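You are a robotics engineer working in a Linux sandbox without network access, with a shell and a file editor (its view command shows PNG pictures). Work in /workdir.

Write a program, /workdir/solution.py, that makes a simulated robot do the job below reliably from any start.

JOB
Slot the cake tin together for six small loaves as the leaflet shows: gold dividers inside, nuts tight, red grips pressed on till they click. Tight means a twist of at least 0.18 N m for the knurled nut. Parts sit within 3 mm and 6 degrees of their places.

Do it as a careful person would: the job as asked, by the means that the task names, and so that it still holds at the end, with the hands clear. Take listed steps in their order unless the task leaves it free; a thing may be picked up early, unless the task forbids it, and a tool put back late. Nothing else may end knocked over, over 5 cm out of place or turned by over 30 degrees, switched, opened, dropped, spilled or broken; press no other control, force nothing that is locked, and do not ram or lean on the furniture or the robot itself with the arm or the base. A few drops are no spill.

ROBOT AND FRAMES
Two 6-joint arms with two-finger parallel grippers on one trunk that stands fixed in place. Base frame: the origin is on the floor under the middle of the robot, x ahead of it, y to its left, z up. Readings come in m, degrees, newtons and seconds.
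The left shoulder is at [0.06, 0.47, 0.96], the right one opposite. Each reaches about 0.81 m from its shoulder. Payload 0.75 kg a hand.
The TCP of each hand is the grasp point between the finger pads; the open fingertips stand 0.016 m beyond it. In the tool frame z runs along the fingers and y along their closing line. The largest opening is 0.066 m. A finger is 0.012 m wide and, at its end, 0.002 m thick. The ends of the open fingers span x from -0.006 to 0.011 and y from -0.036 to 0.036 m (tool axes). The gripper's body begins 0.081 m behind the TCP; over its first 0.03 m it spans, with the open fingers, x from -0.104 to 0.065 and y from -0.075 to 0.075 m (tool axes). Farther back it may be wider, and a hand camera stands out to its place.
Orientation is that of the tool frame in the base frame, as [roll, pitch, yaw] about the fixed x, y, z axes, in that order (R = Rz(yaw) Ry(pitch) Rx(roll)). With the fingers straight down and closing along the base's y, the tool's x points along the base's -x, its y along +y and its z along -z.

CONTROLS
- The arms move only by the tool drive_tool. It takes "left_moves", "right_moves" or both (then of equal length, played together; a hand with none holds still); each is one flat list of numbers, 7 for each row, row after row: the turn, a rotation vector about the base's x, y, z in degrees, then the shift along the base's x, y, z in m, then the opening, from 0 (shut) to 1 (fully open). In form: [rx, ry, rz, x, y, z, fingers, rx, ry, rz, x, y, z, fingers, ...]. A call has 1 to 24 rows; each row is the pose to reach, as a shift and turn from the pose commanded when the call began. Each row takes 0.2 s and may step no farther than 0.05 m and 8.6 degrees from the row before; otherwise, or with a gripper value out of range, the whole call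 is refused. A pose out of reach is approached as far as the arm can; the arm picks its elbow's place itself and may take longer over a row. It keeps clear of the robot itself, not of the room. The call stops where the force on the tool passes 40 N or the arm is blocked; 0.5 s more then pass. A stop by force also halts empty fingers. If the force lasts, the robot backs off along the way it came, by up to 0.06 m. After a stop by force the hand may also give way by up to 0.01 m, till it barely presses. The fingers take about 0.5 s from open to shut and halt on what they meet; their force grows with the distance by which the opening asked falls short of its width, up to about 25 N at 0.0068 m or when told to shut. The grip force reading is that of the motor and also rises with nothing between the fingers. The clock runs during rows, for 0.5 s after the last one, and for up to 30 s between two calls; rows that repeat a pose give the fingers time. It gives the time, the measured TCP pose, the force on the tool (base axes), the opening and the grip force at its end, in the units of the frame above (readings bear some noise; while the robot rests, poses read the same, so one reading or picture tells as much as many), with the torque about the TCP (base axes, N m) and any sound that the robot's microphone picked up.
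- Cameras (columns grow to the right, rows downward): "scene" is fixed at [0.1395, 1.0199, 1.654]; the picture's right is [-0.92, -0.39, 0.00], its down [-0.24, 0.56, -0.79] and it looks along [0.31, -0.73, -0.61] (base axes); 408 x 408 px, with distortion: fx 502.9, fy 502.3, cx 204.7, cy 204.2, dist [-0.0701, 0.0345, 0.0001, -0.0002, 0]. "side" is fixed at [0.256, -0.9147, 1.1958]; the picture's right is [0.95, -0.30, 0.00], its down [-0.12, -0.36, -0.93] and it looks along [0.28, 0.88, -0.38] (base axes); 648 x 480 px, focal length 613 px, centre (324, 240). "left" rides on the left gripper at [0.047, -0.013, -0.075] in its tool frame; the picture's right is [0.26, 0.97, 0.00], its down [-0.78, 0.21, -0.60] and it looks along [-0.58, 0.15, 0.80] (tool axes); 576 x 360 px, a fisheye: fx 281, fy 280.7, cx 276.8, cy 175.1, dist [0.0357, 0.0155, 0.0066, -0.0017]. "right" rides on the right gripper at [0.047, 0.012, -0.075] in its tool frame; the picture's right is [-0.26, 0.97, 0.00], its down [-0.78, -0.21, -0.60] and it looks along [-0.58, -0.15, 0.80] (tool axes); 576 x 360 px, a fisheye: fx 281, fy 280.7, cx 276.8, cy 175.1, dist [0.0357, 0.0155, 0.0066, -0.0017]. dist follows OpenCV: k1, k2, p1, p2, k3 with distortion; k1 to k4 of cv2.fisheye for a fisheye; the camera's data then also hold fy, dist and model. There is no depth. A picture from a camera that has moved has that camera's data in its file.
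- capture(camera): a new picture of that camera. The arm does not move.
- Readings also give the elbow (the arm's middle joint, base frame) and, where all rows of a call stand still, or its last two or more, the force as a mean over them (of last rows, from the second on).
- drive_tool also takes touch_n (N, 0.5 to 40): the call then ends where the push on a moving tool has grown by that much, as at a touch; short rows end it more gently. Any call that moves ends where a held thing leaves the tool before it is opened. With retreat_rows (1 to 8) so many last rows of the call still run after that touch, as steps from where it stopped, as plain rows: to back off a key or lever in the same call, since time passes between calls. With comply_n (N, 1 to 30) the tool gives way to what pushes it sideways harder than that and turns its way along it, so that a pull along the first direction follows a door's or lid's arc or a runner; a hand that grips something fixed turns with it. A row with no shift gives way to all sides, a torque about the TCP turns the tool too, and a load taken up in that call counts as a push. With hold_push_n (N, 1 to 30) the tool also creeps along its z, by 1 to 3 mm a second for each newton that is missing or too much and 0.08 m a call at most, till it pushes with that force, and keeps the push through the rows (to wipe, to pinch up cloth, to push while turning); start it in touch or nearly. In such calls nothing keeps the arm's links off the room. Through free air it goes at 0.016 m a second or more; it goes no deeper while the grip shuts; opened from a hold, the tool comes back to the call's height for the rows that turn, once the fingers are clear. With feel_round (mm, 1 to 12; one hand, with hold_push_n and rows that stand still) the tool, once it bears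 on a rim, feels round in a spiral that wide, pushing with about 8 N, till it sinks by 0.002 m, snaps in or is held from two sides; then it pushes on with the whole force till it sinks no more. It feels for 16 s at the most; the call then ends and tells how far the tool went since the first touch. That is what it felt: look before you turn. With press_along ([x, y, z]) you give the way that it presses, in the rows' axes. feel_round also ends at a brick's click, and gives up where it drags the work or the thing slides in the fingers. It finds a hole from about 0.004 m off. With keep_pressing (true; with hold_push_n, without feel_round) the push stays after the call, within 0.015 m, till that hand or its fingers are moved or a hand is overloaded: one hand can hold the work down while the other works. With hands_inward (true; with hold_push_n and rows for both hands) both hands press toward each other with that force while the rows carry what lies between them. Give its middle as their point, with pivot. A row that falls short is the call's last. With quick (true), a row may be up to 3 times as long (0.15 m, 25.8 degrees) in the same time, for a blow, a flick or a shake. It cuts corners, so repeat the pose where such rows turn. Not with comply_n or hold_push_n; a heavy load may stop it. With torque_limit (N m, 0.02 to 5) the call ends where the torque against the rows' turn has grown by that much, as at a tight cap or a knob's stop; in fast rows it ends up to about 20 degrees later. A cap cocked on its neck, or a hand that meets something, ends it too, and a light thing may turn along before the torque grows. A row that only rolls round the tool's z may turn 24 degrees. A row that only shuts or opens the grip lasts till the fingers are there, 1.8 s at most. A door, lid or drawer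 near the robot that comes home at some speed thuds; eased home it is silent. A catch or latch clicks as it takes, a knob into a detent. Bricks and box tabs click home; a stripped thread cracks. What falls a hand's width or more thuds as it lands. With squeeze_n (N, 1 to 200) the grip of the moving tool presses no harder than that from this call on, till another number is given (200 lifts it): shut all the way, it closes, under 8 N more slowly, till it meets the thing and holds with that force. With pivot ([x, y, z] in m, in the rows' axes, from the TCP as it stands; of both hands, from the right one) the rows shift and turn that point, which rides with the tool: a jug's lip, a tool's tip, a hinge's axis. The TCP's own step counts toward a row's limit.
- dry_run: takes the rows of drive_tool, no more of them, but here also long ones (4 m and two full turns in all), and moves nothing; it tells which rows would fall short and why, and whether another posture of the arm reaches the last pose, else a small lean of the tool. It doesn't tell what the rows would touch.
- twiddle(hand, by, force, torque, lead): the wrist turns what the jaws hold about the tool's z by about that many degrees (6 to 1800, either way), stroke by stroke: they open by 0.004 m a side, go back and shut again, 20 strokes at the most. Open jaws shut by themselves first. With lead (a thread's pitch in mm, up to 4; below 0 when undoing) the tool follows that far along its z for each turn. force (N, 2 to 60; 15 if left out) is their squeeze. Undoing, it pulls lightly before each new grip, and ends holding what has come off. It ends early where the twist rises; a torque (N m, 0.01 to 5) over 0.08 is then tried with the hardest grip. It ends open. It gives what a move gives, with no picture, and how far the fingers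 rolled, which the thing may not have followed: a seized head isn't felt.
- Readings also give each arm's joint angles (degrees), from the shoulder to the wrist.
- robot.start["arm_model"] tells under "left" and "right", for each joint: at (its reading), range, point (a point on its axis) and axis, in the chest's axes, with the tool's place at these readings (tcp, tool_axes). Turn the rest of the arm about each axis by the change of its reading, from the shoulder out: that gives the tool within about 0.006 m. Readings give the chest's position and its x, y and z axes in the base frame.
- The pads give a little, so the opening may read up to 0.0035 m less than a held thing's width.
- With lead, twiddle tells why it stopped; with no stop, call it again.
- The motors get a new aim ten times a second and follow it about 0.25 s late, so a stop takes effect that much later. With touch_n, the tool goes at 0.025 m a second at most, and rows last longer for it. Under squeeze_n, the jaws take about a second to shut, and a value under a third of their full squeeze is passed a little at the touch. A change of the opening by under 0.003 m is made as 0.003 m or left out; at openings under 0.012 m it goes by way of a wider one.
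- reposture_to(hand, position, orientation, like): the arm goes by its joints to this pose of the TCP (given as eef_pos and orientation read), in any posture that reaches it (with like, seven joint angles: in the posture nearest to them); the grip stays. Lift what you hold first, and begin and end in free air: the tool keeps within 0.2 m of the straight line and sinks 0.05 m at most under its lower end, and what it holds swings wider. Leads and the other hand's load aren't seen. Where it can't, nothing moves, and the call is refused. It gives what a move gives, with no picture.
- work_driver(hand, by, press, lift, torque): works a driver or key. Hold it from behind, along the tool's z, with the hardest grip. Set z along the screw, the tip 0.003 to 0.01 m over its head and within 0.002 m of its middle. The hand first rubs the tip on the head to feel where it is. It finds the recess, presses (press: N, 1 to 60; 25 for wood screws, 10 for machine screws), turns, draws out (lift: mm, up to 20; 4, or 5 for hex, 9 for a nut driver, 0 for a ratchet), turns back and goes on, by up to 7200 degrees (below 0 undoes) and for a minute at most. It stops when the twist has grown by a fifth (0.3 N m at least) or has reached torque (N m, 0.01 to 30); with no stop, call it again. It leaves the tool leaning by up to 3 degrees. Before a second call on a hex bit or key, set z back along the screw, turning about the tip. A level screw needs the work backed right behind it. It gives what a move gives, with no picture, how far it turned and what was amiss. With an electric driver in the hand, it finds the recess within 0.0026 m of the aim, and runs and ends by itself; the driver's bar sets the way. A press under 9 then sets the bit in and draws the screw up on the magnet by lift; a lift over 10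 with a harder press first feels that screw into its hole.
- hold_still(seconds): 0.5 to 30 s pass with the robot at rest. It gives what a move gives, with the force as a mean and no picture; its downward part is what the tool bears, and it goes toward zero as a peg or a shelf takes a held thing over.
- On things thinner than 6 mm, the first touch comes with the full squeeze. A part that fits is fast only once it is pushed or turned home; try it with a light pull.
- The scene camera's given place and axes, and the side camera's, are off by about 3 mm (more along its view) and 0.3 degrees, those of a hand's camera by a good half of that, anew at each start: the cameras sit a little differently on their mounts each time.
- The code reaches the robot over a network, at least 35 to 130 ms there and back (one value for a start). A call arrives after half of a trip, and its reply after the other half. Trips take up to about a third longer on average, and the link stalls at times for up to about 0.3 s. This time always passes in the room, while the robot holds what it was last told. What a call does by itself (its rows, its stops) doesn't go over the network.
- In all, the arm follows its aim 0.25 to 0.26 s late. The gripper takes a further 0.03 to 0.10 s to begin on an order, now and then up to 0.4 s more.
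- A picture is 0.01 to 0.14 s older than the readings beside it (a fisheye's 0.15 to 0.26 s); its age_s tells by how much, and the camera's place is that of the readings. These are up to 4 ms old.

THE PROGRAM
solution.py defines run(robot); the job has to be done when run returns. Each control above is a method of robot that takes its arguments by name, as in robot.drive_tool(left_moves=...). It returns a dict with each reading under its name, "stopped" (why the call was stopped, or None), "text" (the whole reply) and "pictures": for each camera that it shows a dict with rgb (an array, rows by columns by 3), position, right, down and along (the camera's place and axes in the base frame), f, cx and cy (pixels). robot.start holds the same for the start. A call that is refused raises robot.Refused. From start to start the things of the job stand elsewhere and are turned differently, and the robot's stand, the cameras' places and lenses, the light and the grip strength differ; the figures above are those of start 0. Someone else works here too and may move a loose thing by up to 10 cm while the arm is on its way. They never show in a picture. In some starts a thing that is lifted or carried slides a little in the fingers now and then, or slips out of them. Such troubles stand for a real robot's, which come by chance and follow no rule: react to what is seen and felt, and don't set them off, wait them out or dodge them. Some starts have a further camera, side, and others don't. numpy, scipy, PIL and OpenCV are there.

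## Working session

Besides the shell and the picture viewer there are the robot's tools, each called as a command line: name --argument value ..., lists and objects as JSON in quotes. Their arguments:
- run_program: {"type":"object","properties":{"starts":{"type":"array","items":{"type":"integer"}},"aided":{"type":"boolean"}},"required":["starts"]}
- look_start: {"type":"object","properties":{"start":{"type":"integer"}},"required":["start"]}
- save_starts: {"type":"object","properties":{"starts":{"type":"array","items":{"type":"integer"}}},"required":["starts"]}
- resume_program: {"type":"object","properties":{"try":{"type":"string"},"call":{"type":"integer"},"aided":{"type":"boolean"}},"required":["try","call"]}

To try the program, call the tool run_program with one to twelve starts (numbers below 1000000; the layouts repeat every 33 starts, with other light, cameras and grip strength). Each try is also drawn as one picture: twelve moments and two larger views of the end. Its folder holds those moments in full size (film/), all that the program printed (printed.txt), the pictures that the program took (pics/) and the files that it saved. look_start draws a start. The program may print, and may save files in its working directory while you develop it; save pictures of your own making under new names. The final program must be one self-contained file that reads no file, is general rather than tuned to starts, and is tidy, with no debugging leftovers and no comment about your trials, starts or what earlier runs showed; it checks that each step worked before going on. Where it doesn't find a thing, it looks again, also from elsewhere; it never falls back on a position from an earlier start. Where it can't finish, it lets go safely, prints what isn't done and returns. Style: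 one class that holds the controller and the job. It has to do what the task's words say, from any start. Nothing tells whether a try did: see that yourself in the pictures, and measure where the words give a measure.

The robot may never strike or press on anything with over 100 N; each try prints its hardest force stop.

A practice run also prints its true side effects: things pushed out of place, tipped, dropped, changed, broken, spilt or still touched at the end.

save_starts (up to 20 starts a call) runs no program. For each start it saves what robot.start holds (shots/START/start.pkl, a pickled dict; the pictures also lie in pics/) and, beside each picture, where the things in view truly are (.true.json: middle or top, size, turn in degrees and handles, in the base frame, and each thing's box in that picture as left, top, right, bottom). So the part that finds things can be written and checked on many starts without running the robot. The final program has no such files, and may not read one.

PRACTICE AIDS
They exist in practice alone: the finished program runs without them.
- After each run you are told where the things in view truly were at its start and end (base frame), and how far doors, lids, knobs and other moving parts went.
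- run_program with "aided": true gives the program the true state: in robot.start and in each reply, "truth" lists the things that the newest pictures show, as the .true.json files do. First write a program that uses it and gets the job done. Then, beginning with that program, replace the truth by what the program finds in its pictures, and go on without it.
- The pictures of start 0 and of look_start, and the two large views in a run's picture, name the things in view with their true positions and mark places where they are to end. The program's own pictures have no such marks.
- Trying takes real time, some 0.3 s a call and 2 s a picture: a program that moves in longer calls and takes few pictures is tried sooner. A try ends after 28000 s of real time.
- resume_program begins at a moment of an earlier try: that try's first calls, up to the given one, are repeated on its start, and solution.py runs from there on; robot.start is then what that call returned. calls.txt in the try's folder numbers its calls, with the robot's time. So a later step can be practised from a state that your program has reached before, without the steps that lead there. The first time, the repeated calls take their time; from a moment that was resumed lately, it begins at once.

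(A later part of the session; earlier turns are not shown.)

```bash
cd /workdir && cat p2_w_sweep.py p3_parts.py p3_q_loose.py
```

```text
# ------------------------------------------------------ searching the table

def table_grid(low, high, height, size):
    """Points (rows along x, columns along y) of a level grid."""
    x, y = np.meshgrid(np.arange(low[0], high[0], size), np.arange(low[1], high[1], size), indexing="ij")
    return np.stack([x, y, np.full_like(x, height)], -1)


def grid_pixels(view, grid, solids):
    """Where a grid shows in a view, and which of its points can be seen."""
    camera = world(view.node)
    pixels = project(view.shot, apply(inverse(camera), grid))
    coarse = grid[::4, ::4]
    covered = hidden(camera[:3, 3], coarse.reshape(-1, 3), [*solids, *view.solids]).reshape(coarse.shape[:2])
    covered = cv2.resize(covered.astype(np.uint8), grid.shape[1::-1], interpolation=cv2.INTER_NEAREST)
    return pixels, (pick_up(view.free, pixels) > 0.99) & (covered == 0) & in_picture(view.shot, pixels)


def edge_maps(views, grid, solids, angles):
    """For each direction on the table, how well the pictures show a level edge at each grid point."""
    maps = np.zeros((len(angles), *grid.shape[:2]), np.float32)
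    for view in views:
        pixels, seen = grid_pixels(view, grid, solids)
        dx, dy = view.slopes
        tensor = cv2.GaussianBlur(np.dstack([np.sum(a * b, 2) for a, b in ((dx, dx), (dx, dy), (dy, dy))]),
                                  (0, 0), view.blur)
        xx, xy, yy = np.moveaxis(pick_up(tensor, pixels), -1, 0)
        faint = (0.05 / view.blur * pick_up(view.level, pixels, 255)) ** 2
        along_x, along_y = (np.moveaxis(np.gradient(pixels, axis=axis), -1, 0).astype(np.float32) for axis in (0, 1))
        for layer, angle in zip(maps, angles):
            u, v = float(np.cos(angle)) * along_x + float(np.sin(angle)) * along_y
            beside = (xx * u * u + 2 * xy * u * v + yy * v * v) / (u * u + v * v + 1e-9)
            score = cv2.dilate((xx + yy - beside) / (xx + yy + faint + 8 * beside), np.ones((2, 2), np.uint8))
            layer += seen * (score - 0.7 * cv2.blur(score, (9, 9)) - 0.05)
    return maps


def sweep(views, node, bodies, low, high, yaws, solids=(), size=4 * MM, count=3):
    """The likeliest poses on the table of a node and its bodies, judged by their long level edges."""
    lines = []
    for body in bodies:
        frame, rows = inverse(world(node)) @ world(body), body.shape.lines
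        lines.append(np.c_[apply(frame, rows[:, :3] + np.abs(rows[:, 6:9]) * Z), rows[:, 3:6] @ frame[:3, :3].T])
    lines = np.vstack(lines)
    border = int(length(lines[:, :2]).max() / size) + 2
    quarter = 30
    angles = np.arange(2 * quarter) * np.pi / (2 * quarter)
    steps = np.unique(np.round(np.asarray(yaws) / angles[1]).astype(int))
    used = np.unique(np.r_[steps, steps + quarter] % len(angles))
    merit = 0
    for height in {lines[:, 2].min().round(3), lines[:, 2].max().round(3)}:
        level = lines[(np.abs(lines[:, 2] - height) < 2.5 * MM) & (np.abs(lines[:, 5]) < 0.1)]
        grid = table_grid(np.subtract(low, border * size), np.add(high, border * size), TABLE + height, size)
        maps = dict(zip(used, edge_maps(views, grid, solids, angles[used])))
        rows, columns = np.array(grid.shape[:2]) - 2 * border
        sums = np.zeros((len(steps), rows, columns), np.float32)
        for total, step in zip(sums, steps):
            cells = np.round(level[:, :3] @ turn(step * angles[1] * Z).T / size).astype(int) + border
            for (i, j, _), across in zip(cells, np.abs(level[:, 4]) > 0.5):
                total += maps[(step + quarter * across) % len(angles)][i:i + rows, j:j + columns]
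        merit = merit + sums
    peaks = np.argwhere(merit == maximum_filter(merit, 7))
    peaks = peaks[np.argsort(-merit[tuple(peaks.T)])[:count]]
    return [(flat(low[0] + i * size, low[1] + j * size, TABLE, steps[k] * angles[1]), merit[k, i, j])
            for k, i, j in peaks]

# --------------------------------------------------------------- the parts

TABLE = 0.74
PLATE_HALF, PLATE_THICK = 0.12, 2 * MM
STUD_AT, STUD_TOP, STUD_RADIUS = (0.099, 0.099), 0.084, 3 * MM
PEG_AT, PEG_HIGH = 0.108, 18 * MM
WALL_HALF, WALL_HIGH = 0.114, 0.07
LONG_ROWS, CROSS_ROWS = (-0.09, 0.0, 0.09), (-0.09, -0.03, 0.03, 0.09)
SLOT_HALF, SLOT_DEEP, SLOT_MOUTH = 1.5 * MM, 0.035, 3 * MM
BOARD_THICK = 8 * MM


def wall_shape(slots, upward):
    """A wall along x, standing on its origin."""
    half, gap = MM * Y, SLOT_HALF + SLOT_MOUTH
    cut, whole, out = (WALL_HIGH, 0, Z) if upward else (0, WALL_HIGH, -Z)
    root = cut - out[2] * SLOT_DEEP
    lines = [line((-WALL_HALF + MM, 0, whole), (WALL_HALF - MM, 0, whole), half, -out, 0.5 if upward else 1)]
    lines += [line((end * WALL_HALF, 0, MM), (end * WALL_HALF, 0, WALL_HIGH - MM), half, end * X) for end in (-1, 1)]
    for slot in slots:
        lines.append(line((slot, 0, root + out[2] * MM), (slot, 0, cut - out[2] * 4 * MM), half, strip=SLOT_HALF * X))
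    boxes = [((-WALL_HALF, -MM, min(root, whole)), (WALL_HALF, MM, max(root, whole)))]
    ends = [-WALL_HALF - SLOT_HALF, *slots, WALL_HALF + SLOT_HALF]
    for a, b in zip(ends, ends[1:]):
        lines.append(line((a + gap, 0, cut), (b - gap, 0, cut), half, out, 1 if upward else 0.5))
        boxes.append(((a + SLOT_HALF, -MM, min(root, cut)), (b - SLOT_HALF, MM, max(root, cut))))
    return make_shape(lines, boxes)


def plate_shape():
    """The floor plate, on the table under its origin; the side walls run along x."""
    slab = (-PLATE_HALF, -PLATE_HALF, 0), (PLATE_HALF, PLATE_HALF, PLATE_THICK)
    lines, boxes = sheet_rim(*slab, 2, warmth=1), [slab]
    for x in (-PEG_AT, PEG_AT):
        for y in LONG_ROWS:
            for side in (-3.5 * MM, 3.5 * MM):
                peg = (x - 4 * MM, y + side - 2 * MM, PLATE_THICK), (x + 4 * MM, y + side + 2 * MM, PEG_HIGH)
                boxes.append(peg)
    rods = [(i * STUD_AT[0], j * STUD_AT[1], 4 * MM, STUD_TOP - MM, STUD_RADIUS, 1.0) for i in (-1, 1) for j in (-1, 1)]
    return make_shape(lines, boxes, rods)


def stand_shape(half, rows, clip_at):
    """A stand, on the table under its origin, with clips for walls that run along x."""
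    board = (-half[0], -half[1], 0), (half[0], half[1], BOARD_THICK)
    lines, boxes = sheet_rim(*board, 2, trust=0.7), [board]
    for y in rows:
        for x in (-clip_at, clip_at):
            boxes.append(((x - 8 * MM, y - 5 * MM, BOARD_THICK), (x + 8 * MM, y + 5 * MM, 0.028)))
    return make_shape(lines, boxes)


LONG_WALL, CROSS_WALL = wall_shape(CROSS_ROWS, True), wall_shape(LONG_ROWS, False)
PLATE = plate_shape()
SMALL_ROWS, LARGE_ROWS = (0.02, 0.075, 0.13), (-0.09, -0.03, 0.03, 0.09)
SMALL_STAND, LARGE_STAND = stand_shape((0.135, 0.16), SMALL_ROWS, 0.06), stand_shape((0.16, 0.135), LARGE_ROWS, 0.05)



def seen_colours(views, points, solids):
    """The logarithms of the colours that each view shows at some points; not a number where it can't see them."""
    colours = []
    for view in views:
        camera = world(view.node)
        pixels = project(view.shot, apply(inverse(camera), points))
        seen = (in_picture(view.shot, pixels) & (pick_up(view.free, pixels[None])[0] > 0.99)
                & ~hidden(camera[:3, 3], points, solids + view.solids))
        colours.append(np.where(seen[:, None], np.log(pick_up(view.smooth, pixels[None])[0] + 10), np.nan))
    return np.array(colours)


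def peg_darkness(views, frame, solids):
    """How much darker than the plate beside them the two middle pairs of pegs look, if the plate lies so."""
    found = []
    for x in (-PEG_AT, PEG_AT):
        pegs = [(x, y * MM, z * MM) for y in (-3.5, 3.5) for z in (4, 8, 12)]
        beside = [(x - np.sign(x) * 4 * MM, y * MM, PLATE_THICK) for y in (-45, -35, -25, 25, 35, 45)]
        for light in seen_colours(views, apply(frame, pegs + beside), solids).mean(2):
            if not np.isnan(light).any():
                found.append(np.median(light[6:]) - np.sort(light[:6])[:2].mean())
    return found


def goldness(views, walls, solids):
    """For each wall, how much yellower than the others it looks."""
    face = [(x * MM, 0, z * MM) for x in (-102, -75, -45, -15, 15, 45, 75, 102) for z in (45, 53, 61)]
    points = np.vstack([apply(world(wall), face) for wall in walls])
    total = np.zeros(len(walls))
    for view, colours in zip(views, seen_colours(views, points, solids)):
        yellow = np.ma.masked_invalid(colours[:, 0] - colours[:, 2]).reshape(len(walls), -1)
        sight = unit(world(view.node)[:3, 3] - points).reshape(len(walls), -1, 3).mean(1)
        plain = (yellow.count(1) > 5) & (np.abs(sight @ world(walls[0])[:3, 1]) > 0.15)
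        if plain.sum() > 1:
            yellow = np.ma.median(yellow[plain], 1)
            total[plain] += yellow - yellow.mean()
    return total


# ---------------------------------------------------------- nuts and grips

NUT_RADIUS, NUT_HALF, NUT_HOLE = 13.4 * MM, 7.5 * MM, 2.9 * MM
GRIP_HALF, GRIP_ROOT = MM * np.array([22, 8, 11.5]), 2.7 * MM
SEARCH_LOW, SEARCH_HIGH = (0.2, -0.3), (0.75, 0.72)


def nut_shape():
    """A nut around its middle, with the face that shows towards z."""
    rim, hole = ring(NUT_HALF * Z, NUT_RADIUS, 0, 28), ring(NUT_HALF * Z, NUT_HOLE, 0, 10, trust=0.7)
    rim[:, 13] = 1
    core = np.array([0.7 * NUT_RADIUS, 0.7 * NUT_RADIUS, NUT_HALF])
    return make_shape([rim, hole], [(-core, core)])


def grip_shape():
    """A grip around its middle, along x, with its slot open towards -z."""
    x, y, z = GRIP_HALF
    lines = box_edges(-GRIP_HALF + 0.2 * MM, GRIP_HALF - 0.2 * MM, spacing=2.5 * MM)
    boxes = [((-x, -y, GRIP_ROOT), (x, y, z))]
    for side in (-1, 1):
        lines.append(line((-x, side * y, GRIP_ROOT), (x, side * y, GRIP_ROOT), np.zeros(3), trust=1.5,
                          strip=0.6 * MM * Z, spacing=2.5 * MM))
        lines.append(line((-x, side * 2.7 * MM, -z), (x, side * 2.7 * MM, -z), np.zeros(3), spacing=2.5 * MM))
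        boxes.append(np.sort([(-x, side * MM, -z), (x, side * y, GRIP_ROOT)], 0))
    return make_shape(lines, boxes)


NUT, GRIP = nut_shape(), grip_shape()


def spot_nuts(view, solids, low=SEARCH_LOW, high=SEARCH_HIGH):
    """Places where a view shows a dark hole in a grey disc, the likeliest first."""
    grid = table_grid(low, high, TABLE + 0.019, MM)
    pixels, seen = grid_pixels(view, grid, solids)
    logs = np.log(pick_up(view.smooth, pixels, 255) + 10)
    light, cool = cv2.GaussianBlur(logs.mean(2), (0, 0), 0.8), logs[..., 2] - logs[..., 0]
    around = np.zeros((17, 17), np.uint8)
    around[tuple(np.round(circle(7.5, 24) + 8).astype(int).T)] = 1
    hole = np.where(seen, cv2.erode(light, around) - light, 0)
    spots = np.argwhere((hole > 0.04) & (hole == cv2.dilate(hole, np.ones((11, 11), np.uint8))))
    if not len(spots):
        return []
    inner, outer = (pick_up(cool, spots[:, None, ::-1] + circle(radius)) for radius in (8, 20))
    merit = np.sqrt(hole[tuple(spots.T)]) * (np.percentile(inner, 20, 1) - np.percentile(outer, 60, 1))
    return [grid[tuple(spots[i])] for i in np.argsort(-merit)[:8] if merit[i] > 0.004]


def redness(view):
    """How surely each pixel shows red plastic, from 0 to 1."""
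    if view.red is None:
        logs = np.log(view.smooth + 8)
        red = logs[..., 0] - 2 * logs[..., 1] + logs[..., 2]
        view.red = np.clip((red - np.median(red) - 0.17) / 0.16, 0, 1) * (logs[..., 0] - logs[..., 1] > 0.3)
    return view.red


def spot_grips(view, solids, low=SEARCH_LOW, high=SEARCH_HIGH):
    """Level poses of the red patches in a view that are as large as a grip, along their length."""
    grid = table_grid(low, high, TABLE + 0.017, 2 * MM)
    pixels, seen = grid_pixels(view, grid, solids)
    count, labels = cv2.connectedComponents(((pick_up(redness(view), pixels) > 0.5) & seen).astype(np.uint8))
    found = []
    for label in np.flatnonzero(np.bincount(labels.ravel())[1:] * 4 > 300) + 1:
        points = grid[labels == label].astype(np.float32)
        middle, size, angle = cv2.minAreaRect(points[:, :2] / MM)
        if max(size) < 110:
            found.append(flat(*np.multiply(middle, MM), points[0, 2], (angle + 90 * (size[1] > size[0])) * DEG))
    return found


def red_overlap(view, grip):
    """The pixels around a grip's outline that the picture's red agrees with, and those that it doesn't."""
    pixels = project(view.shot, apply(inverse(world(view.node)) @ grip, box_corners(-GRIP_HALF, GRIP_HALF)))
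    if not in_picture(view.shot, pixels, -40).all():
        return 0.0, 0.0
    drawn = np.zeros(view.free.shape, np.uint8)
    cv2.fillConvexPoly(drawn, cv2.convexHull(np.round(pixels * 16).astype(np.int32)), 255, cv2.LINE_AA, 4)
    near = (cv2.dilate(drawn, np.ones((15, 15), np.uint8)) > 0) * view.free * (view.smooth[..., 0] > 0.4 * view.level)
    drawn, red = drawn / 255, redness(view)
    return np.sum(near * np.minimum(drawn, red)), np.sum(near * np.abs(drawn - red))


def dark_marks(view, grip):
    """How well the dark lines on a grip's faces agree with its groove and slot, from -1 to 1."""
    to_camera = inverse(world(view.node)) @ grip

    def darkness(middle, across, width):
        offsets = np.add.outer(np.linspace(-1, 1, 5) * MM, np.array([-1, 0, 1]) * width).ravel()
        points = middle + offsets[:, None, None] * across + np.linspace(-16, 16, 9)[:, None] * MM * X
        pixels = project(view.shot, apply(to_camera, points))
        seen = (pick_up(view.free, pixels) > 0.99).all(0)
        if seen.sum() < 3:
            return 0.0
        light = np.log(pick_up(view.smooth, pixels).sum(2) + 20)[:, seen].mean(1).reshape(-1, 3)
        return np.clip(np.max(light[:, ::2].min(1) - light[:, 1]) / (25 * width), 0, 1)

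    agreement = 0.0
    for normal in (Y, -Y, Z, -Z):
        face = normal * GRIP_HALF
        facing = np.clip(2 * unit(inverse(to_camera)[:3, 3] - face) @ normal - 0.6, 0, 1)
        if normal[1]:
            agreement += facing * (darkness(face + GRIP_ROOT * Z, Z, 2.5 * MM) - darkness(face - GRIP_ROOT * Z, Z, 2.5 * MM))
        else:
            agreement += facing * (0.5 - darkness(face, Y, 5 * MM)) * normal[2]
    return agreement


def fit_resting(views, shape, level, axes, rest, others, tilt):
    """Fits a loose part, as resting flat at the height that `rest` gives for its place unless it looks tilted."""
    node = make_node(level)
    part = make_node(pose(axes=axes), node, shape)
    loose = fit(views, [part], [node], spread((3, 3, 4), tilt), others, draws=1200, rounds=3)
    tilted, (x, y, z) = world(part), node.local[:3, 3]
    eye = world(views[-1].node)[:3, 3]
    for height in rest((x, y, z)):
        if abs(height - z) < 9 * MM:
            node.local = flat(*(eye + (tilted[:3, 3] - eye) * (height - eye[2]) / (z - eye[2])), yaw_of(node.local))
            lying = fit(views, [part], [node], spread((2, 2, 0.6), (0.4, 0.4, tilt[2] / 2)), others, draws=300)
            if lying.total > 0.78 * loose.total:
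                return Record(frame=world(part), merit=lying.total, flat=True)
    return Record(frame=tilted, merit=loose.total - 0.01 * loose.strain ** 2, flat=False)


def fit_nut(views, spot, supports, others):
    return fit_resting(views, NUT, pose(spot - NUT_HALF * Z), np.eye(3),
                       lambda place: np.add(supports(place), NUT_HALF), others, (15, 15, 0))


def fit_grip(views, spot, supports, others):
    """The pose of a grip near a level spot, whichever way up it lies."""
    results = []
    for quarter in range(4):
        half = GRIP_HALF[2 - quarter % 2]
        result = fit_resting(views, GRIP, shifted(spot, -4 * MM * Z), turn(quarter * 90 * DEG * X),
                             lambda place: np.add(supports(place), half), others, (10, 6, 6))
        agree, differ = np.sum([red_overlap(view, result.frame) for view in views], 0)
        result.merit += 2 * (agree / (agree + differ + 1) - 0.8)
        result.merit += 0.3 * np.mean([dark_marks(view, result.frame) for view in views])
        results.append(result)
    results.sort(key=lambda result: -result.merit)
    results[0].lead = results[0].merit - results[1].merit
    return results[0]
```

```bash
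cd /workdir && cat p3_r_hand.py p3_s_arm.py
```

```text
# ---------------------------------------------------------------- the hand

OPEN, TIP, PAD_X = 0.066, 0.016, 3 * MM
# One finger, in tool axes with y counted outwards from its pad: three edges that show, and three convex lumps.
FINGER_EDGES = MM * np.array([[(8, 0.3, 16), (-2.3, 0.3, 16)], [(-2.3, 0.3, 16), (-26.9, 7.2, -52)],
                              [(8.1, 0.7, 16), (18.8, 22.1, -35)]])
FINGER_LUMPS = [MM * np.array([(x, y, z) for x, z, *across in lump for y in across]) for lump in (
    [(8, 16, 0, 1), (-2.3, 16, 0, 1), (-27, -52, 7, 22), (19, -35, 5, 22), (-27, -62, 7, 25)],
    [(19, -36, 5, 25), (25, -43, 6, 25), (27, -50, 6, 25), (25, -58, 7, 25), (-25, -62, 7, 25)],
    [(19, -56, 7, 26), (19, -90, 9, 26), (-20, -56, 7, 26), (-20, -90, 9, 26)])]


BODY_LUMPS = [box_corners(*box) * MM for box in (((-104, -75, -125), (65, 75, -81)), ((30, -35, -110), (68, 35, -68)),
                                                 ((-50, -50, -230), (50, 50, -110)))]
FINGER_FACES, BODY_FACES = ([np.unique(ConvexHull(lump).equations.round(6), axis=0) for lump in lumps]
                            for lumps in (FINGER_LUMPS, BODY_LUMPS))


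def hand_points(tool, gap):
    """The corners of a hand."""
    fingers = np.vstack(FINGER_LUMPS) + gap / 2 * Y
    return apply(tool, np.vstack([fingers, fingers * (1, -1, 1), *BODY_LUMPS]))


def room(tool, gap, points, floor):
    """The least distance of a hand's fingers, and of its body, from these points and from the floor."""
    local = apply(inverse(tool), points)
    local = local[length(local + 0.08 * Z) < 0.2]
    folded = np.c_[local[:, 0], np.abs(local[:, 1]) - gap / 2, local[:, 2]]
    heights = hand_points(tool, gap)[:, 2] - floor
    count = 8 * len(BODY_LUMPS)
    return [min(low.min(), *((spots @ faces[:, :3].T + faces[:, 3]).max(1).min(initial=1) for faces in lumps))
            for spots, lumps, low in ((folded, FINGER_FACES, heights[:-count] + 0.01), (local, BODY_FACES, heights[-count:]))]


def pinch(point, axes, depth):
    """The tool pose with these axes whose pads are centred on a point and reach so far below it."""
    corners = np.array([(8 * MM, 0, TIP), (-2.3 * MM, 0, TIP)]) @ axes.T
    back = (-depth - (corners[:, 2].min() - corners[:, 2].mean())) / axes[2, 2]
    return pose(point + axes[:, 2] * back - corners.mean(0), axes)


def finger_shape(gap):
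    return make_shape([line(*(edge + gap / 2 * Y) * (1, side, 1), np.zeros(3), spacing=2 * MM)
                       for edge in FINGER_EDGES for side in (-1, 1)])


def finger_mask(shot, mount, gap):
    """The pixels of a hand camera that show the hand's own fingers or lie outside the lens."""
    rows, columns = shot["rgb"].shape[:2]
    grid = np.stack(np.meshgrid(np.arange(1, columns, 3), np.arange(1, rows, 3)), -1)
    sight = rays(shot, grid)
    covered = sight[:, 2] < np.cos(1.08)
    sight = sight @ mount[:3, :3].T
    for lump in FINGER_LUMPS:
        for side in (-1, 1):
            faces = ConvexHull((lump + gap / 2 * Y) * (1, side, 1) - mount[:3, 3]).equations
            closing = sight @ faces[:, :3].T
            times = -faces[:, 3] / np.where(np.abs(closing) < 1e-9, 1e-9, closing)
            enter = np.where(closing < 0, times, 0).max(1)
            covered |= enter < np.where(closing >= 0, times, 1).min(1)
    mask = cv2.resize(covered.reshape(grid.shape[:2]).astype(np.uint8), (columns, rows), interpolation=cv2.INTER_NEAREST)
    return cv2.dilate(mask, cv2.getStructuringElement(cv2.MORPH_ELLIPSE, (11, 11)))


def find_mount(shot, gap, given):
    """The camera's true place on the hand, from a picture of its own open fingers."""
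    node = make_node(given)
    fingers = make_node(np.eye(4), shape=finger_shape(gap))
    result = fit([make_view(shot, node)], [fingers], [node], spread((1.6, 1.6, 3), 0.15), draws=1000)
    return node.local if result.total > 0.3 else given

# ---------------------------------------------------------------- the arms

def arm_geometry(start, side):
    """Link lengths and joint ranges of an arm. Joints are counted as on the right arm, in radians."""
    model = start["arm_model"][side]
    shoulder, elbow, wrist = (np.array(model["point"][i]) for i in (1, 3, 5))
    signs = np.array([-1, 1, 1, -1, 1, -1]) if side == "left" else np.ones(6)
    used = [0, 1, 3, 4, 5, 6]
    upper = elbow - shoulder
    at = np.array(model["at"])[used] * DEG
    outward = turn(signs[0] * at[0] * Z) @ X
    return Record(side=side, errors=np.zeros(30), shoulder=shoulder + start["chest position"], upper=length(upper), fore=length(wrist - elbow),
                  span=length(model["tcp"] - wrist), crook=np.arctan2(upper @ outward, upper[2]) - at[1],
                  limits=np.sort(np.array(model["range"])[used] * DEG * signs[:, None], 1))


def forward(arm, joints):
    """The tool's pose at these joint angles, with the elbow and the wrist."""
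    waist = turn(joints[0] * Z)
    elbow = arm.shoulder + arm.upper * waist @ turn((joints[1] + arm.crook) * Y) @ Z
    forearm = waist @ turn((joints[1] + joints[2]) * Y)
    wrist = elbow + arm.fore * forearm @ Z
    axes = forearm @ turn(joints[3] * Z) @ turn(joints[4] * Y) @ turn(joints[5] * Z)
    return pose(wrist + arm.span * axes @ Z, axes), elbow, wrist


def stretch(arm, tool):
    """The distance from the shoulder to the wrist, as a share of the straight arm."""
    return length(tool[:3, 3] - arm.span * tool[:3, 2] - arm.shoulder) / (arm.upper + arm.fore)


def backward(arm, tool):
    """The joint angles of a tool pose, with the elbow up and the wrist bent down."""
    wrist = tool[:3, 3] - arm.span * tool[:3, 2] - arm.shoulder
    bend = np.arccos(np.clip((wrist @ wrist - arm.upper ** 2 - arm.fore ** 2) / (2 * arm.upper * arm.fore), -1, 1))
    waist = np.arctan2(wrist[1], wrist[0])
    lift = (np.arctan2(np.hypot(*wrist[:2]), wrist[2]) - arm.crook
            - np.arctan2(arm.fore * np.sin(bend), arm.upper + arm.fore * np.cos(bend)))
    rest = (turn(waist * Z) @ turn((lift + bend + arm.crook) * Y)).T @ tool[:3, :3]
    return np.array([waist, lift, bend + arm.crook, np.arctan2(rest[1, 2], rest[0, 2]),
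                     np.arccos(np.clip(rest[2, 2], -1, 1)), np.arctan2(rest[2, 1], -rest[2, 0])])


def jacobian(arm, joints):
    """How the tool shifts and turns, in base axes, with each joint."""
    tool, elbow, wrist = forward(arm, joints)
    pitch = turn(joints[0] * Z) @ Y
    forearm = unit(wrist - elbow)
    axes = np.array([Z, pitch, pitch, forearm, turn(joints[3] * forearm) @ pitch, tool[:3, 2]])
    points = np.array([arm.shoulder, arm.shoulder, elbow, wrist, wrist, wrist])
    return np.vstack([np.cross(axes, tool[:3, 3] - points).T, axes.T])



def gravity_torques(arm, joints):
    """A rough figure for what the arm's own weight asks of each joint."""
    tool, elbow, wrist = forward(arm, joints)
    columns = jacobian(arm, joints)
    torques = np.zeros(6)
    for mass, centre, carried_by in ((0.8, (arm.shoulder + 2 * elbow) / 3, 2), (0.75, (elbow + wrist) / 2, 3),
                                     (0.8, apply(tool, (-0.015, 0, -0.12)), 6)):
        weight = -9.81 * mass * Z
        torques[:carried_by] += (np.r_[weight, np.cross(centre - tool[:3, 3], weight)] @ columns)[:carried_by]
    return torques


def lag_model(arm, joints):
    """How far each joint sags, and half the play within which its friction holds it."""
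    torques = gravity_torques(arm, joints)
    return (DEG * np.array([0, 0.12, 0.2, 0.5, 0.3, 0]) * torques,
            DEG * (np.array([0.14, 0.05, 0.35, 0.15, 0.23, 0.1]) + np.array([0, 0.105, 0, 0, 0, 0]) * np.abs(torques)))


DRIFT = spread(0.6, 0.15)
# How far an arm may be off: joint zeros, joints' flex under load, shoulder's place, tool's place, and the rest.
ARM_DOUBT = np.r_[DEG * np.array([1.5, 0.6, 0.8, 3, 2, 2]), DEG * np.array([0, 0.2, 0.2, 0.2, 0.2, 0]),
                  spread(3.5, (0.3, 0.3, 0)), spread(0.8, 0.3), DRIFT]


def true_pose(arm, joints, errors):
    """Where the tool really is at these readings."""
    zeros, flex, base, tool, drift = errors.reshape(5, 6)
    frame = forward(arm, joints + zeros + flex * gravity_torques(arm, joints))[0]
    return pose(arm.shoulder) @ nudge(base) @ pose(-arm.shoulder) @ frame @ nudge(tool + drift)


def joints_for(arm, goal):
    """The readings at which the tool really is at the goal."""
    zeros, flex, base, tool, drift = arm.errors.reshape(5, 6)
    frame = pose(arm.shoulder) @ inverse(nudge(base)) @ pose(-arm.shoulder) @ goal @ inverse(nudge(tool + drift))
    joints = backward(arm, frame) - zeros
    return joints - flex * gravity_torques(arm, joints)


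EASY_REACH, FULL_REACH = 0.93, 0.972


def effort(arm, tool):
    """How awkward a pose is for an arm: 0 when easy, 1 at the limit of what it does precisely."""
    tool = shifted(tool, -arm.errors[12:15])
    joints = backward(arm, tool)
    return max(0, (stretch(arm, tool) - EASY_REACH) / (FULL_REACH - EASY_REACH), (35 - joints[4] / DEG) / 20,
               *(1.4 - np.minimum(joints - arm.limits[:, 0], arm.limits[:, 1] - joints) / (20 * DEG)))


def within_reach(arm, tool):
    """The pose, drawn in towards the shoulder as far as needed."""
    wrist = tool[:3, 3] - arm.span * tool[:3, 2] - arm.shoulder - arm.errors[12:15]
    most = np.sqrt(max((FULL_REACH * (arm.upper + arm.fore)) ** 2 - wrist[2] ** 2, 0.01))
    return shifted(tool, wrist * (1, 1, 0) * min(0, most / length(wrist[:2]) - 1))


def bearing(arm, point):
    """The heading from an arm's shoulder to a point."""
    return np.arctan2(point[1] - arm.shoulder[1], point[0] - arm.shoulder[0])


def between(a, b, share):
    """The pose part of the way from one pose to another."""
    return pose(a[:3, 3] + share * (b[:3, 3] - a[:3, 3]), turn(share * turn_of(b @ inverse(a))) @ a[:3, :3])


def apart(a, b):
    """Distance and angle between two poses."""
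    return length(a[:3, 3] - b[:3, 3]), length(turn_of(inverse(a) @ b))


HAND_BOXES = MM * np.array([[(-22, -75, -115), (22, 75, -81)], [(-104, -35, -150), (0, 35, -81)],
                            [(0, -30, -125), (65, 30, -81)], [(-35, -35, -215), (35, 35, -100)]])


def arm_solids(arm, joints, gap, tool=None):
    """Boxes that stand for an arm, with their poses."""
    read, elbow, wrist = forward(arm, joints)
    fingers = [np.sort(np.array([(-x, gap / 2, low), (x * 0.8, gap / 2 + thick, high)]) * (1, side, 1), 0)
               for x, thick, low, high in MM * np.array([(9, 7, 0, 16), (17, 14, -20, 0), (27, 25, -81, -20)])
               for side in (-1, 1)]
    solids = [(read if tool is None else tool, np.vstack([HAND_BOXES, fingers]))]
    pitch = turn(joints[0] * Z) @ Y
    for a, b, half in ((arm.shoulder - 0.13 * Z, arm.shoulder, 0.07), (arm.shoulder, elbow, 0.05), (elbow, wrist, 0.04)):
        axes = np.column_stack([np.cross(pitch, unit(b - a)), pitch, unit(b - a)])
        solids.append((pose(a, axes), np.array([[(-half, -half, -0.03), (half, half, length(b - a) + 0.03)]])))
    return solids
```

```bash
cd /workdir && cat p4_a_core.py p4_b_survey.py
```

```text
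# ----------------------------------------------------------------- the job

CLEAR_HEIGHT, CARRY_HEIGHT = 0.89, 0.935
PAD = np.array([PAD_X, 0, 11 * MM])


def planar(shift_mm, turn_deg):
    return spread((shift_mm, shift_mm, 0), (0, 0, turn_deg))


class TinFitter:
    """Keeps track of the arms and the parts by sight, and puts the tin together."""

    def __init__(self, robot):
        self.robot = robot
        self.nodes, self.doubt = [], np.zeros((0, 0))
        self.left, self.right = self.arms = [self.make_arm(side) for side in ("left", "right")]
        self.cameras = [self.enrol(make_node(camera_pose(shot), name=name), spread((3, 3, 5), 0.3))
                        for name, shot in robot.start["pictures"].items() if name not in ("left", "right")]
        self.plate = self.enrol(make_node(np.eye(4), None, PLATE, "floor plate"), planar(0, 0))
        self.small = self.make_stand("small stand", SMALL_STAND, LONG_WALL, SMALL_ROWS)
        self.large = self.make_stand("large stand", LARGE_STAND, CROSS_WALL, LARGE_ROWS)
        self.bodies, self.loose = [], []
        self.corners = [Record(place=np.array([i * STUD_AT[0], j * STUD_AT[1], 0]), nut=None, tight=False)
                        for i, j in ((1, 1), (-1, 1), (-1, -1), (1, -1))]

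    def make_arm(self, side):
        start = self.robot.start
        arm = arm_geometry(start, side)
        arm.read = pose(start[side + "_eef_pos"], rpy_axes(start[side + "_orientation"]))
        arm.joints, arm.gap = backward(arm, arm.read), start[side + "_finger_gap"]
        arm.aim, arm.slack = arm.joints - lag_model(arm, arm.joints)[0], np.zeros(6)
        arm.opening, arm.held = OPEN, None
        arm.hand = self.enrol(make_node(arm.read), ARM_DOUBT)
        arm.pad = self.enrol(make_node(pose(PAD), arm.hand), spread(0, 0))
        shot = start["pictures"][side]
        arm.given = inverse(arm.read) @ camera_pose(shot)
        arm.mount = find_mount(shot, arm.gap, arm.given)
        return arm

    def make_stand(self, name, shape, wall_shape, rows):
        stand = self.enrol(make_node(np.eye(4), None, shape, name), planar(0, 0))
        stand.walls = [self.enrol(make_node(flat(0, y, BOARD_THICK), stand, wall_shape, "wall"),
                                  spread((1, 0.3, 0.2), (0.5, 0, 0.1))) for y in rows]
        return stand

    def other(self, arm):
        return self.right if arm is self.left else self.left

    # ---- what is believed, and how surely

    def enrol(self, node, deviations):
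        """Gives a node its rows in the joint covariance of all that is estimated."""
        node.rows, node.link = len(self.doubt) + np.arange(len(deviations)), np.eye(6)
        self.doubt = block_diag(self.doubt, np.diag(deviations ** 2))
        self.nodes.append(node)
        return node

    def loosen(self, node, deviations, anew=False):
        if anew:
            self.doubt[node.rows] = self.doubt[:, node.rows] = 0
        self.doubt[node.rows, node.rows] += deviations ** 2

    def weigh(self, views, bodies, draws=2500):
        """Fits the belief to some views, without changing it yet."""
        involved = bodies + [view.node for view in views]
        nodes = [node for node in self.nodes if any(hangs_on(other, node) for other in involved)]
        links = np.zeros((len(nodes), 6, len(self.doubt)))
        for link, node in zip(links, nodes):
            link[:, node.rows] = node.link
        links = np.vstack(links)
        sizes, ways = np.linalg.eigh(links @ self.doubt @ links.T)
        sizes, ways = np.sqrt(sizes[sizes > 1e-10]), ways[:, sizes > 1e-10]
        before = [node.local for node in nodes]
        result = fit(views, bodies, nodes, ways * sizes, without(self.bodies + self.loose, *bodies), draws)
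        for node, local in zip(nodes, before):
            node.local = local
        result.gain, result.bodies, result.views = self.doubt @ links.T @ (ways / sizes), bodies, views
        return result

    def believe(self, result):
        change = result.gain @ result.state
        self.doubt -= result.gain @ (np.eye(len(result.state)) - np.linalg.inv(result.information)) @ result.gain.T
        for node in without(self.nodes, self.left.hand, self.right.hand):
            node.local = node.local @ nudge(change[node.rows])
        for arm in self.arms:
            arm.errors = arm.errors + change[arm.hand.rows]
            arm.hand.local = true_pose(arm, arm.joints, arm.errors)

    @staticmethod
    def evidence(result, node):
        """How many edge points of a node's bodies a fit could see, and which share of them it found."""
        own = np.array([hangs_on(body, node) for body in result.bodies], bool)
        count = result.count[own].sum()
        return count, result.count[own] @ result.share[own] / (count + 1e-6)

    def place_hand(self, arm, read):
        """Takes a new reading. What the last look told beyond the arm's fixed errors fades on the way."""
        distance, angle = apart(read, arm.read)
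        kept, rows = np.exp(-distance / 0.15 - angle / 0.7), arm.hand.rows[-6:]
        self.doubt[rows] *= kept
        self.doubt[:, rows] *= kept
        self.doubt[rows, rows] += (1 - kept ** 2) * DRIFT ** 2
        arm.errors[-6:] *= kept
        arm.read, arm.joints = read, backward(arm, read)
        arm.hand.local = true_pose(arm, arm.joints, arm.errors)

    def obstacles(self, *unwanted):
        """Points on all that is known to stand on the table."""
        bodies = without(self.bodies + self.loose, *unwanted, *(arm.held for arm in self.arms))
        return np.vstack([apply(world(body), body.shape.points) for body in bodies] + [np.zeros((0, 3))])

    # ---- looking

    def arm_boxes(self, *arms):
        return [solid for arm in arms for solid in arm_solids(arm, arm.joints, arm.gap, arm.hand.local)]

    def hand_view(self, arm):
        shot = self.robot.capture(camera=arm.side)["pictures"][arm.side]
        self.place_hand(arm, camera_pose(shot) @ inverse(arm.given))
        back = inverse(arm.hand.local)
        arm.hand.link = np.column_stack([step_of(back @ true_pose(arm, arm.joints, arm.errors + change)) / 1e-5
                                         for change in 1e-5 * np.eye(len(arm.errors))])
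        return make_view(shot, make_node(arm.mount, arm.hand), finger_mask(shot, arm.mount, arm.gap),
                         self.arm_boxes(self.other(arm)))

    def views(self, *arms, fixed=False):
        """New pictures from these hands, and from the fixed cameras if asked."""
        time.sleep(0.25)
        views = [self.hand_view(arm) for arm in arms]
        for camera in self.cameras if fixed else []:
            shot = self.robot.capture(camera=camera.name)["pictures"][camera.name]
            views.append(make_view(shot, camera, None, self.arm_boxes(*self.arms)))
        return views

    def look(self, *arms):
        """Takes pictures and corrects the belief by all that shows where it is expected."""
        views = self.views(*arms)
        for node in (self.plate, self.small, self.large):
            self.loosen(node, planar(0.4, 0.1))
        first = result = self.weigh(views, self.bodies)
        kept = [body for body, count, share in zip(self.bodies, result.count, result.share) if count < 8 or share > 0.25]
        if kept and len(kept) < len(self.bodies):
            result = self.weigh(views, kept)
        if kept and result.total > 0.4 and result.count.sum() > 15:
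            self.believe(result)
        return first

    # ---- moving

    def note(self, reply):
        for arm in self.arms:
            self.place_hand(arm, pose(reply[arm.side + "_eef_pos"], rpy_axes(reply[arm.side + "_orientation"])))
            arm.gap = reply[arm.side + "_finger_gap"]
        return reply

    def send(self, aims, contact=False, **options):
        """Sends rows that take the arms' commanded joints through the aims, given for each side."""
        arms = [arm for arm in self.arms if arm.side in aims]
        for arm in arms:
            start, rows = forward(arm, arm.aim)[0], []
            for aim in aims[arm.side]:
                tool = forward(arm, aim)[0]
                rows += [*turn_of(tool @ inverse(start)) / DEG, *(tool[:3, 3] - start[:3, 3]), arm.opening / OPEN]
                arm.slack = np.clip(arm.slack + (aim - arm.aim) / lag_model(arm, aim)[1], -1, 1)
                arm.aim = aim
            options[arm.side + "_moves"] = [float(value) for value in rows]
        reply = self.note(self.robot.drive_tool(**options))
        for arm in arms:
            sag, play = lag_model(arm, arm.joints)
            miss = arm.joints - sag + arm.slack * play - arm.aim
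            if reply["stopped"]:
                arm.aim = arm.aim + miss
            elif not contact:
                arm.aim = arm.aim + miss * np.where(np.abs(miss) > 0.5 * DEG, 0.85, 0.6)
        return reply

    def drive(self, paths, contact=False, **options):
        """Takes arms along paths of joint readings, leading them by their sag and play."""
        arms = [arm for arm in self.arms if arm.side in paths]
        count = max(len(path) for path in paths.values())
        aims, rows = {}, {arm.side: [] for arm in arms}
        for arm in arms:
            path, slack, aims[arm.side] = np.array([arm.joints, *paths[arm.side]]), arm.slack, [arm.aim]
            path = np.array([np.interp(np.linspace(0, len(path) - 1, count + 1), np.arange(len(path)), joint)
                             for joint in path.T]).T
            for last, joints in zip(path, path[1:]):
                sag, play = lag_model(arm, joints)
                slack = np.clip(slack + (joints - last) / (0.15 * DEG), -1, 1)
                aims[arm.side].append(joints - sag + slack * play)
        for k in range(count):
            steps = [apart(*(forward(arm, aim)[0] for aim in aims[arm.side][k:k + 2])) for arm in arms]
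            parts = int(np.max(np.divide(steps, (0.046, 8 * DEG)))) + 1
            for side, path in aims.items():
                rows[side] += list(np.linspace(path[k], path[k + 1], parts + 1)[1:])
        for first in range(0, len(rows[arms[0].side]), 24):
            reply = self.send({side: path[first:first + 24] for side, path in rows.items()}, contact, **options)
            if reply["stopped"]:
                if not contact or "left the tool" in reply["stopped"]:
                    raise RuntimeError(f"a move was stopped: {reply['stopped']}")
                break
        return reply

    @staticmethod
    def route(arm, poses, step=0.038):
        """Joint readings along straight lines through the poses."""
        path = []
        for start, goal in zip([arm.hand.local, *poses], poses):
            count = int(np.max(np.divide(apart(start, goal), (step, step * 180 * DEG)))) + 1
            path += [joints_for(arm, between(start, goal, (k + 1) / count)) for k in range(count)]
        return path

    @staticmethod
    def air_route(arm, goal, height=CLEAR_HEIGHT):
        """Joint readings of a way that rises to a clear height, swings over by the joints and comes down."""
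        start, goal = arm.hand.local, within_reach(arm, goal)
        distance, angle = apart(start, pose((*goal[:2, 3], start[2, 3]), goal))
        if distance < 0.015 and angle < 10 * DEG:
            return TinFitter.route(arm, [goal])
        up, over = (within_reach(arm, shifted(end, max(0, height - end[2, 3]) * Z)) for end in (start, goal))
        first, last = joints_for(arm, up), joints_for(arm, over)
        count = int(max(distance / 0.03, np.abs(last - first).max() / (6 * DEG))) + 1
        poses = [up] if up[2, 3] > start[2, 3] else []
        for share in np.linspace(0, 1, count + 1)[1:]:
            tool = true_pose(arm, first + share * (last - first), arm.errors)
            poses.append(within_reach(arm, shifted(tool, (up[2, 3] + share * (over - up)[2, 3] - tool[2, 3]) * Z)))
        return TinFitter.route(arm, poses + [goal] if over[2, 3] > goal[2, 3] else poses, 0.042)

    def fly(self, arm, goal, height=CLEAR_HEIGHT):
        self.drive({arm.side: self.air_route(arm, goal, height)})

    def go(self, goals, tolerance=None, step=0.038):
        """Moves hands straight to their goals, given as (arm, pose), and corrects them till within the tolerance."""
        for _ in range(6 if tolerance else 1):
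            self.drive({arm.side: self.route(arm, [goal], step) for arm, goal in goals})
            goals = [(arm, goal) for arm, goal in goals if tolerance and
                     np.any(np.array(apart(arm.hand.local, goal)) > (tolerance, 7 * tolerance))]
            if not goals:
                break

    def rise(self, height, *arms, step=0.038):
        self.go([(arm, within_reach(arm, shifted(arm.hand.local, height * Z))) for arm in arms], step=step)

    def lower(self, arm, goal, stage=12 * MM):
        """Lowers a hand in short stages, so that what it meets gets a light push only. Returns the height left."""
        while True:
            above = arm.hand.local[2, 3] - goal[2, 3]
            drop = min(stage, above + 1.5 * MM)
            self.drive({arm.side: self.route(arm, [shifted(goal, (above - drop) * Z)], 5 * MM)}, contact=True)
            left = arm.hand.local[2, 3] - goal[2, 3]
            if left < MM or above - left < 0.3 * drop:
                return left

    def fingers(self, opening, *arms, squeeze=200):
        for arm in arms:
            arm.opening = opening
        return self.send({arm.side: [arm.aim] * 2 for arm in arms}, True, squeeze_n=squeeze)

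    def park_pose(self, arm):
        return pose(arm.shoulder + (0.24, 0, 0.08), hand_axes(0))

    def park(self, *arms):
        paths = {arm.side: self.air_route(arm, self.park_pose(arm), 0.95) for arm in arms
                 if apart(arm.hand.local, self.park_pose(arm))[0] > 0.03}
        if paths:
            self.drive(paths)

    def viewpoint(self, arm, target, distance, heading=None, steep=70, avoid=()):
        """An easy pose from which a hand's camera sees the target, near the wished heading and steepness."""
        heading = bearing(arm, target) if heading is None else heading
        choices = []
        for swing, down, farther in product(range(-45, 46, 15), range(30, 76, 10), (1, 1.25, 1.5)):
            axes = hand_axes(heading + swing * DEG, (70 - down) * DEG)
            eye = target - distance * farther * hand_axes(heading + swing * DEG, (90 - down) * DEG)[:, 2]
            tool = pose(eye - axes @ arm.mount[:3, 3], axes)
            if tool[2, 3] > CLEAR_HEIGHT:
                choices.append((max(effort(arm, tool), 0.6) ** 2 + abs(swing) / 60 + abs(down - steep) / 40 + farther, tool))
        points = np.vstack([self.obstacles(), *avoid])
        for _, tool in sorted(choices, key=lambda choice: choice[0]):
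            if min(room(tool, OPEN, points, TABLE)) > 0.03:
                return within_reach(arm, tool)
        raise RuntimeError("no place to look from")

    # ---- finding things

    def locate(self, node, views, low, high, yaws):
        """Searches a part of the table for the plate or a stand, with the walls that it carries."""
        group = [node] + [wall for wall in self.small.walls + self.large.walls if hangs_on(wall, node)]
        known = [body for body in self.bodies if not hangs_on(body, node)]
        fixed = [view for view in views if view.node.parent is None]
        guesses = []
        for some in [fixed] * bool(fixed) + [[view] for view in views if view.node.parent is not None]:
            for frame, merit in sweep(some, node, group, low, high, yaws, solids_of(known), count=2):
                taken = any(apart(frame, body.local)[0] < 0.18 for body in known if body.parent is None)
                if merit > 3 and not taken and all(apart(frame, other)[0] > 8 * MM for other in guesses):
                    guesses.append(frame)
        before, best = node.local, None
        self.loosen(node, planar(12, 3), anew=True)
        for node.local in guesses:
            result = self.weigh(views, group + known, 6000)
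            count, share = self.evidence(result, node)
            result.frame, result.worth = node.local, result.merit - 0.3 * result.count.sum()
            if count > 30 and share > 0.42 and (best is None or result.worth > best.worth):
                best = result
        node.local = before if best is None else best.frame
        if best is not None:
            self.bodies = known + group + [body for body in without(self.bodies, *known, *group)]
            self.believe(best)
        return best is not None

    def survey(self):
        """Finds the stands and the plate, which way the pegs run and which walls are gold."""
        regions = [(self.small, (0.35, 0.05), (0.72, 0.52), np.arange(-114, -65, 3) * DEG),
                   (self.large, (0.35, -0.55), (0.72, -0.1), np.arange(-24, 25, 3) * DEG),
                   (self.plate, (0.3, -0.25), (0.72, 0.25), np.arange(-45, 45, 3) * DEG)]
        kept = []
        for left, right, lean in (((0.34, 0.3), (0.37, -0.1), -6), ((0.33, 0.1), (0.37, -0.36), -3),
                                  ((0.3, 0.45), (0.3, -0.02), -14), ((0.42, 0.3), (0.42, -0.25), 0)):
            self.drive({arm.side: self.air_route(arm, pose((*place, 1.04), hand_axes(0, lean * DEG)), 1.0)
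                        for arm, place in zip(self.arms, (left, right))})
            views = self.views(*self.arms, fixed=True)
            if self.bodies:
                result = self.weigh(views, self.bodies, 6000)
                if result.total > 0.4:
                    self.believe(result)
            for _ in range(2):
                regions = [region for region in regions if not self.locate(region[0], views, *region[1:])]
            kept += [(view, view.node.parent and next(arm for arm in self.arms if arm.hand is view.node.parent))
                     for view in views]
            for view, arm in kept[-len(views):]:
                view.joints = arm and arm.joints
            for view, arm in kept:
                if arm:
                    view.node = make_node(true_pose(arm, view.joints, arm.errors) @ arm.mount)
            if not regions and len(kept) > len(views) and self.tell_pegs([view for view, arm in kept if arm]):
                break
        else:
            raise RuntimeError("can't make out the " + (regions[0][0].name if regions else "pegs"))
        for stand, golden in ((self.small, 1), (self.large, 2)):
            order = np.argsort(-goldness([view for view, _ in kept], stand.walls, solids_of(self.bodies)))
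            for rank, index in enumerate(order):
                stand.walls[index].gold = rank < golden
            stand.home = stand.local
        self.front = apply(self.small.local, box_corners(*self.small.shape.boxes[0]))[:, 0].min()

    def tell_pegs(self, views):
        """Turns the plate's frame so that its x runs along the pegs' rows. False if the pictures don't tell."""
        solids = solids_of(without(self.bodies, self.plate))
        frames = [self.plate.local @ flat(0, 0, 0, angle) for angle in (0, 90 * DEG)]
        found = [peg_darkness(views, frame, solids) for frame in frames]
        dark = [np.mean(values) if values else 0.08 for values in found]
        if not any(found) or abs(dark[0] - dark[1]) < 0.12:
            return False
        self.plate.local = frames[np.argmax(dark)]
        self.loosen(self.plate, planar(1.5, 0.4), anew=True)
        return True

    def confirm(self, node, *arms):
        """Looks at the plate or a stand, and searches for it if it isn't where it was. True if it was there."""
        result = self.look(*arms)
        count, share = self.evidence(result, node)
        if count > 15 and share > 0.4:
            return True
        place, yaw = node.local[:3, 3], yaw_of(node.local)
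        for attempt in range(3):
            if attempt:
                self.fly(arms[0], self.viewpoint(arms[0], place, 0.3, bearing(arms[0], place) + (attempt - 1) * 0.5),
                         CARRY_HEIGHT)
            if self.locate(node, self.views(*arms, fixed=True), place - 0.13, place + 0.13,
                           yaw + np.arange(-42, 43, 3) * DEG):
                return False
        raise RuntimeError(f"can't find the {node.name}")

    def board_edge(self, place):
        """How far a place lies outside the small stand's board, and the heading of the nearest edge."""
        beyond = np.abs(apply(inverse(self.small.local), place)[:2]) - self.small.shape.boxes[0, 1, :2]
        outside = length(beyond) if beyond.min() > 0 else beyond.max()
        return outside, yaw_of(self.small.local) + 90 * DEG * (beyond[0] > beyond[1])

    def supports(self, place):
        """The heights of the surfaces on which a small thing at this place can lie flat."""
        outside = self.board_edge(place)[0]
        return [TABLE + BOARD_THICK] * int(outside < 2 * MM) + [TABLE] * int(outside > 8 * MM)

    def note_loose(self, view, low=SEARCH_LOW, high=SEARCH_HIGH):
        """Brings the list of loose nuts and grips up to date with a view."""
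        others = [body for body in self.bodies if body.parent is not None]
        solids = solids_of(others) + [(self.plate.local, np.array([[(-0.11, -0.11, 0), (0.11, 0.11, 0.1)]]))] * any(
            body.parent is self.plate for body in others)
        eye, found = world(view.node)[:3, 3], []
        for name, shape, spot, fit_part, least in (("nut", NUT, spot_nuts, fit_nut, 0.5),
                                                   ("grip", GRIP, spot_grips, fit_grip, 0.3)):
            for guess in spot(view, solids, low, high):
                result = fit_part([view], guess, self.supports, others)
                part = make_node(result.frame, None, shape, name)
                part.flat, part.range = result.flat, length(result.frame[:3, 3] - eye)
                if result.merit > least and all(apart(part.local, other.local)[0] > 0.015 for other in found):
                    found.append(part)
        for old in self.loose:
            place = world(old)[:3, 3]
            around = place + np.c_[circle(0.02, 6), np.zeros(6)]
            in_sight = (not np.isnan(seen_colours([view], around, solids)).any() and length(place - eye) < 0.3
                        and np.all((low < around[:, :2]) & (around[:, :2] < high)))
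            same = [part for part in found if part.name == old.name and length(part.local[:3, 3] - place) < 0.02]
            if same and same[0].range > 1.5 * old.range and apart(same[0].local, world(old))[0] < 6 * MM:
                found = without(found, same[0])
            elif same or in_sight:
                self.loose = without(self.loose, old)
        for part in found:
            if self.board_edge(part.local[:3, 3])[0] < 0:
                hang(part, self.small)
        self.loose += found
        return found

    def parts(self, name):
        return [part for part in self.loose if part.name == name]

    def search_loose(self, wanted):
        """Looks over the table around the small stand till `wanted` is satisfied with what lies there."""
        arm = self.left
        arm.opening = OPEN
        for x, y in ((0.11, -0.1), (-0.08, -0.1), (-0.2, -0.05), (0.05, 0.04), (-0.1, 0.05), (0.2, -0.15), (0, -0.2),
                     (-0.3, -0.15), (-0.3, 0.03), (0.15, 0.02)):
            self.fly(arm, self.viewpoint(arm, apply(self.small.local, (x, y, 0)), 0.26), CARRY_HEIGHT)
            self.note_loose(self.look(arm).views[0])
            if wanted():
                return True
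        return False
```

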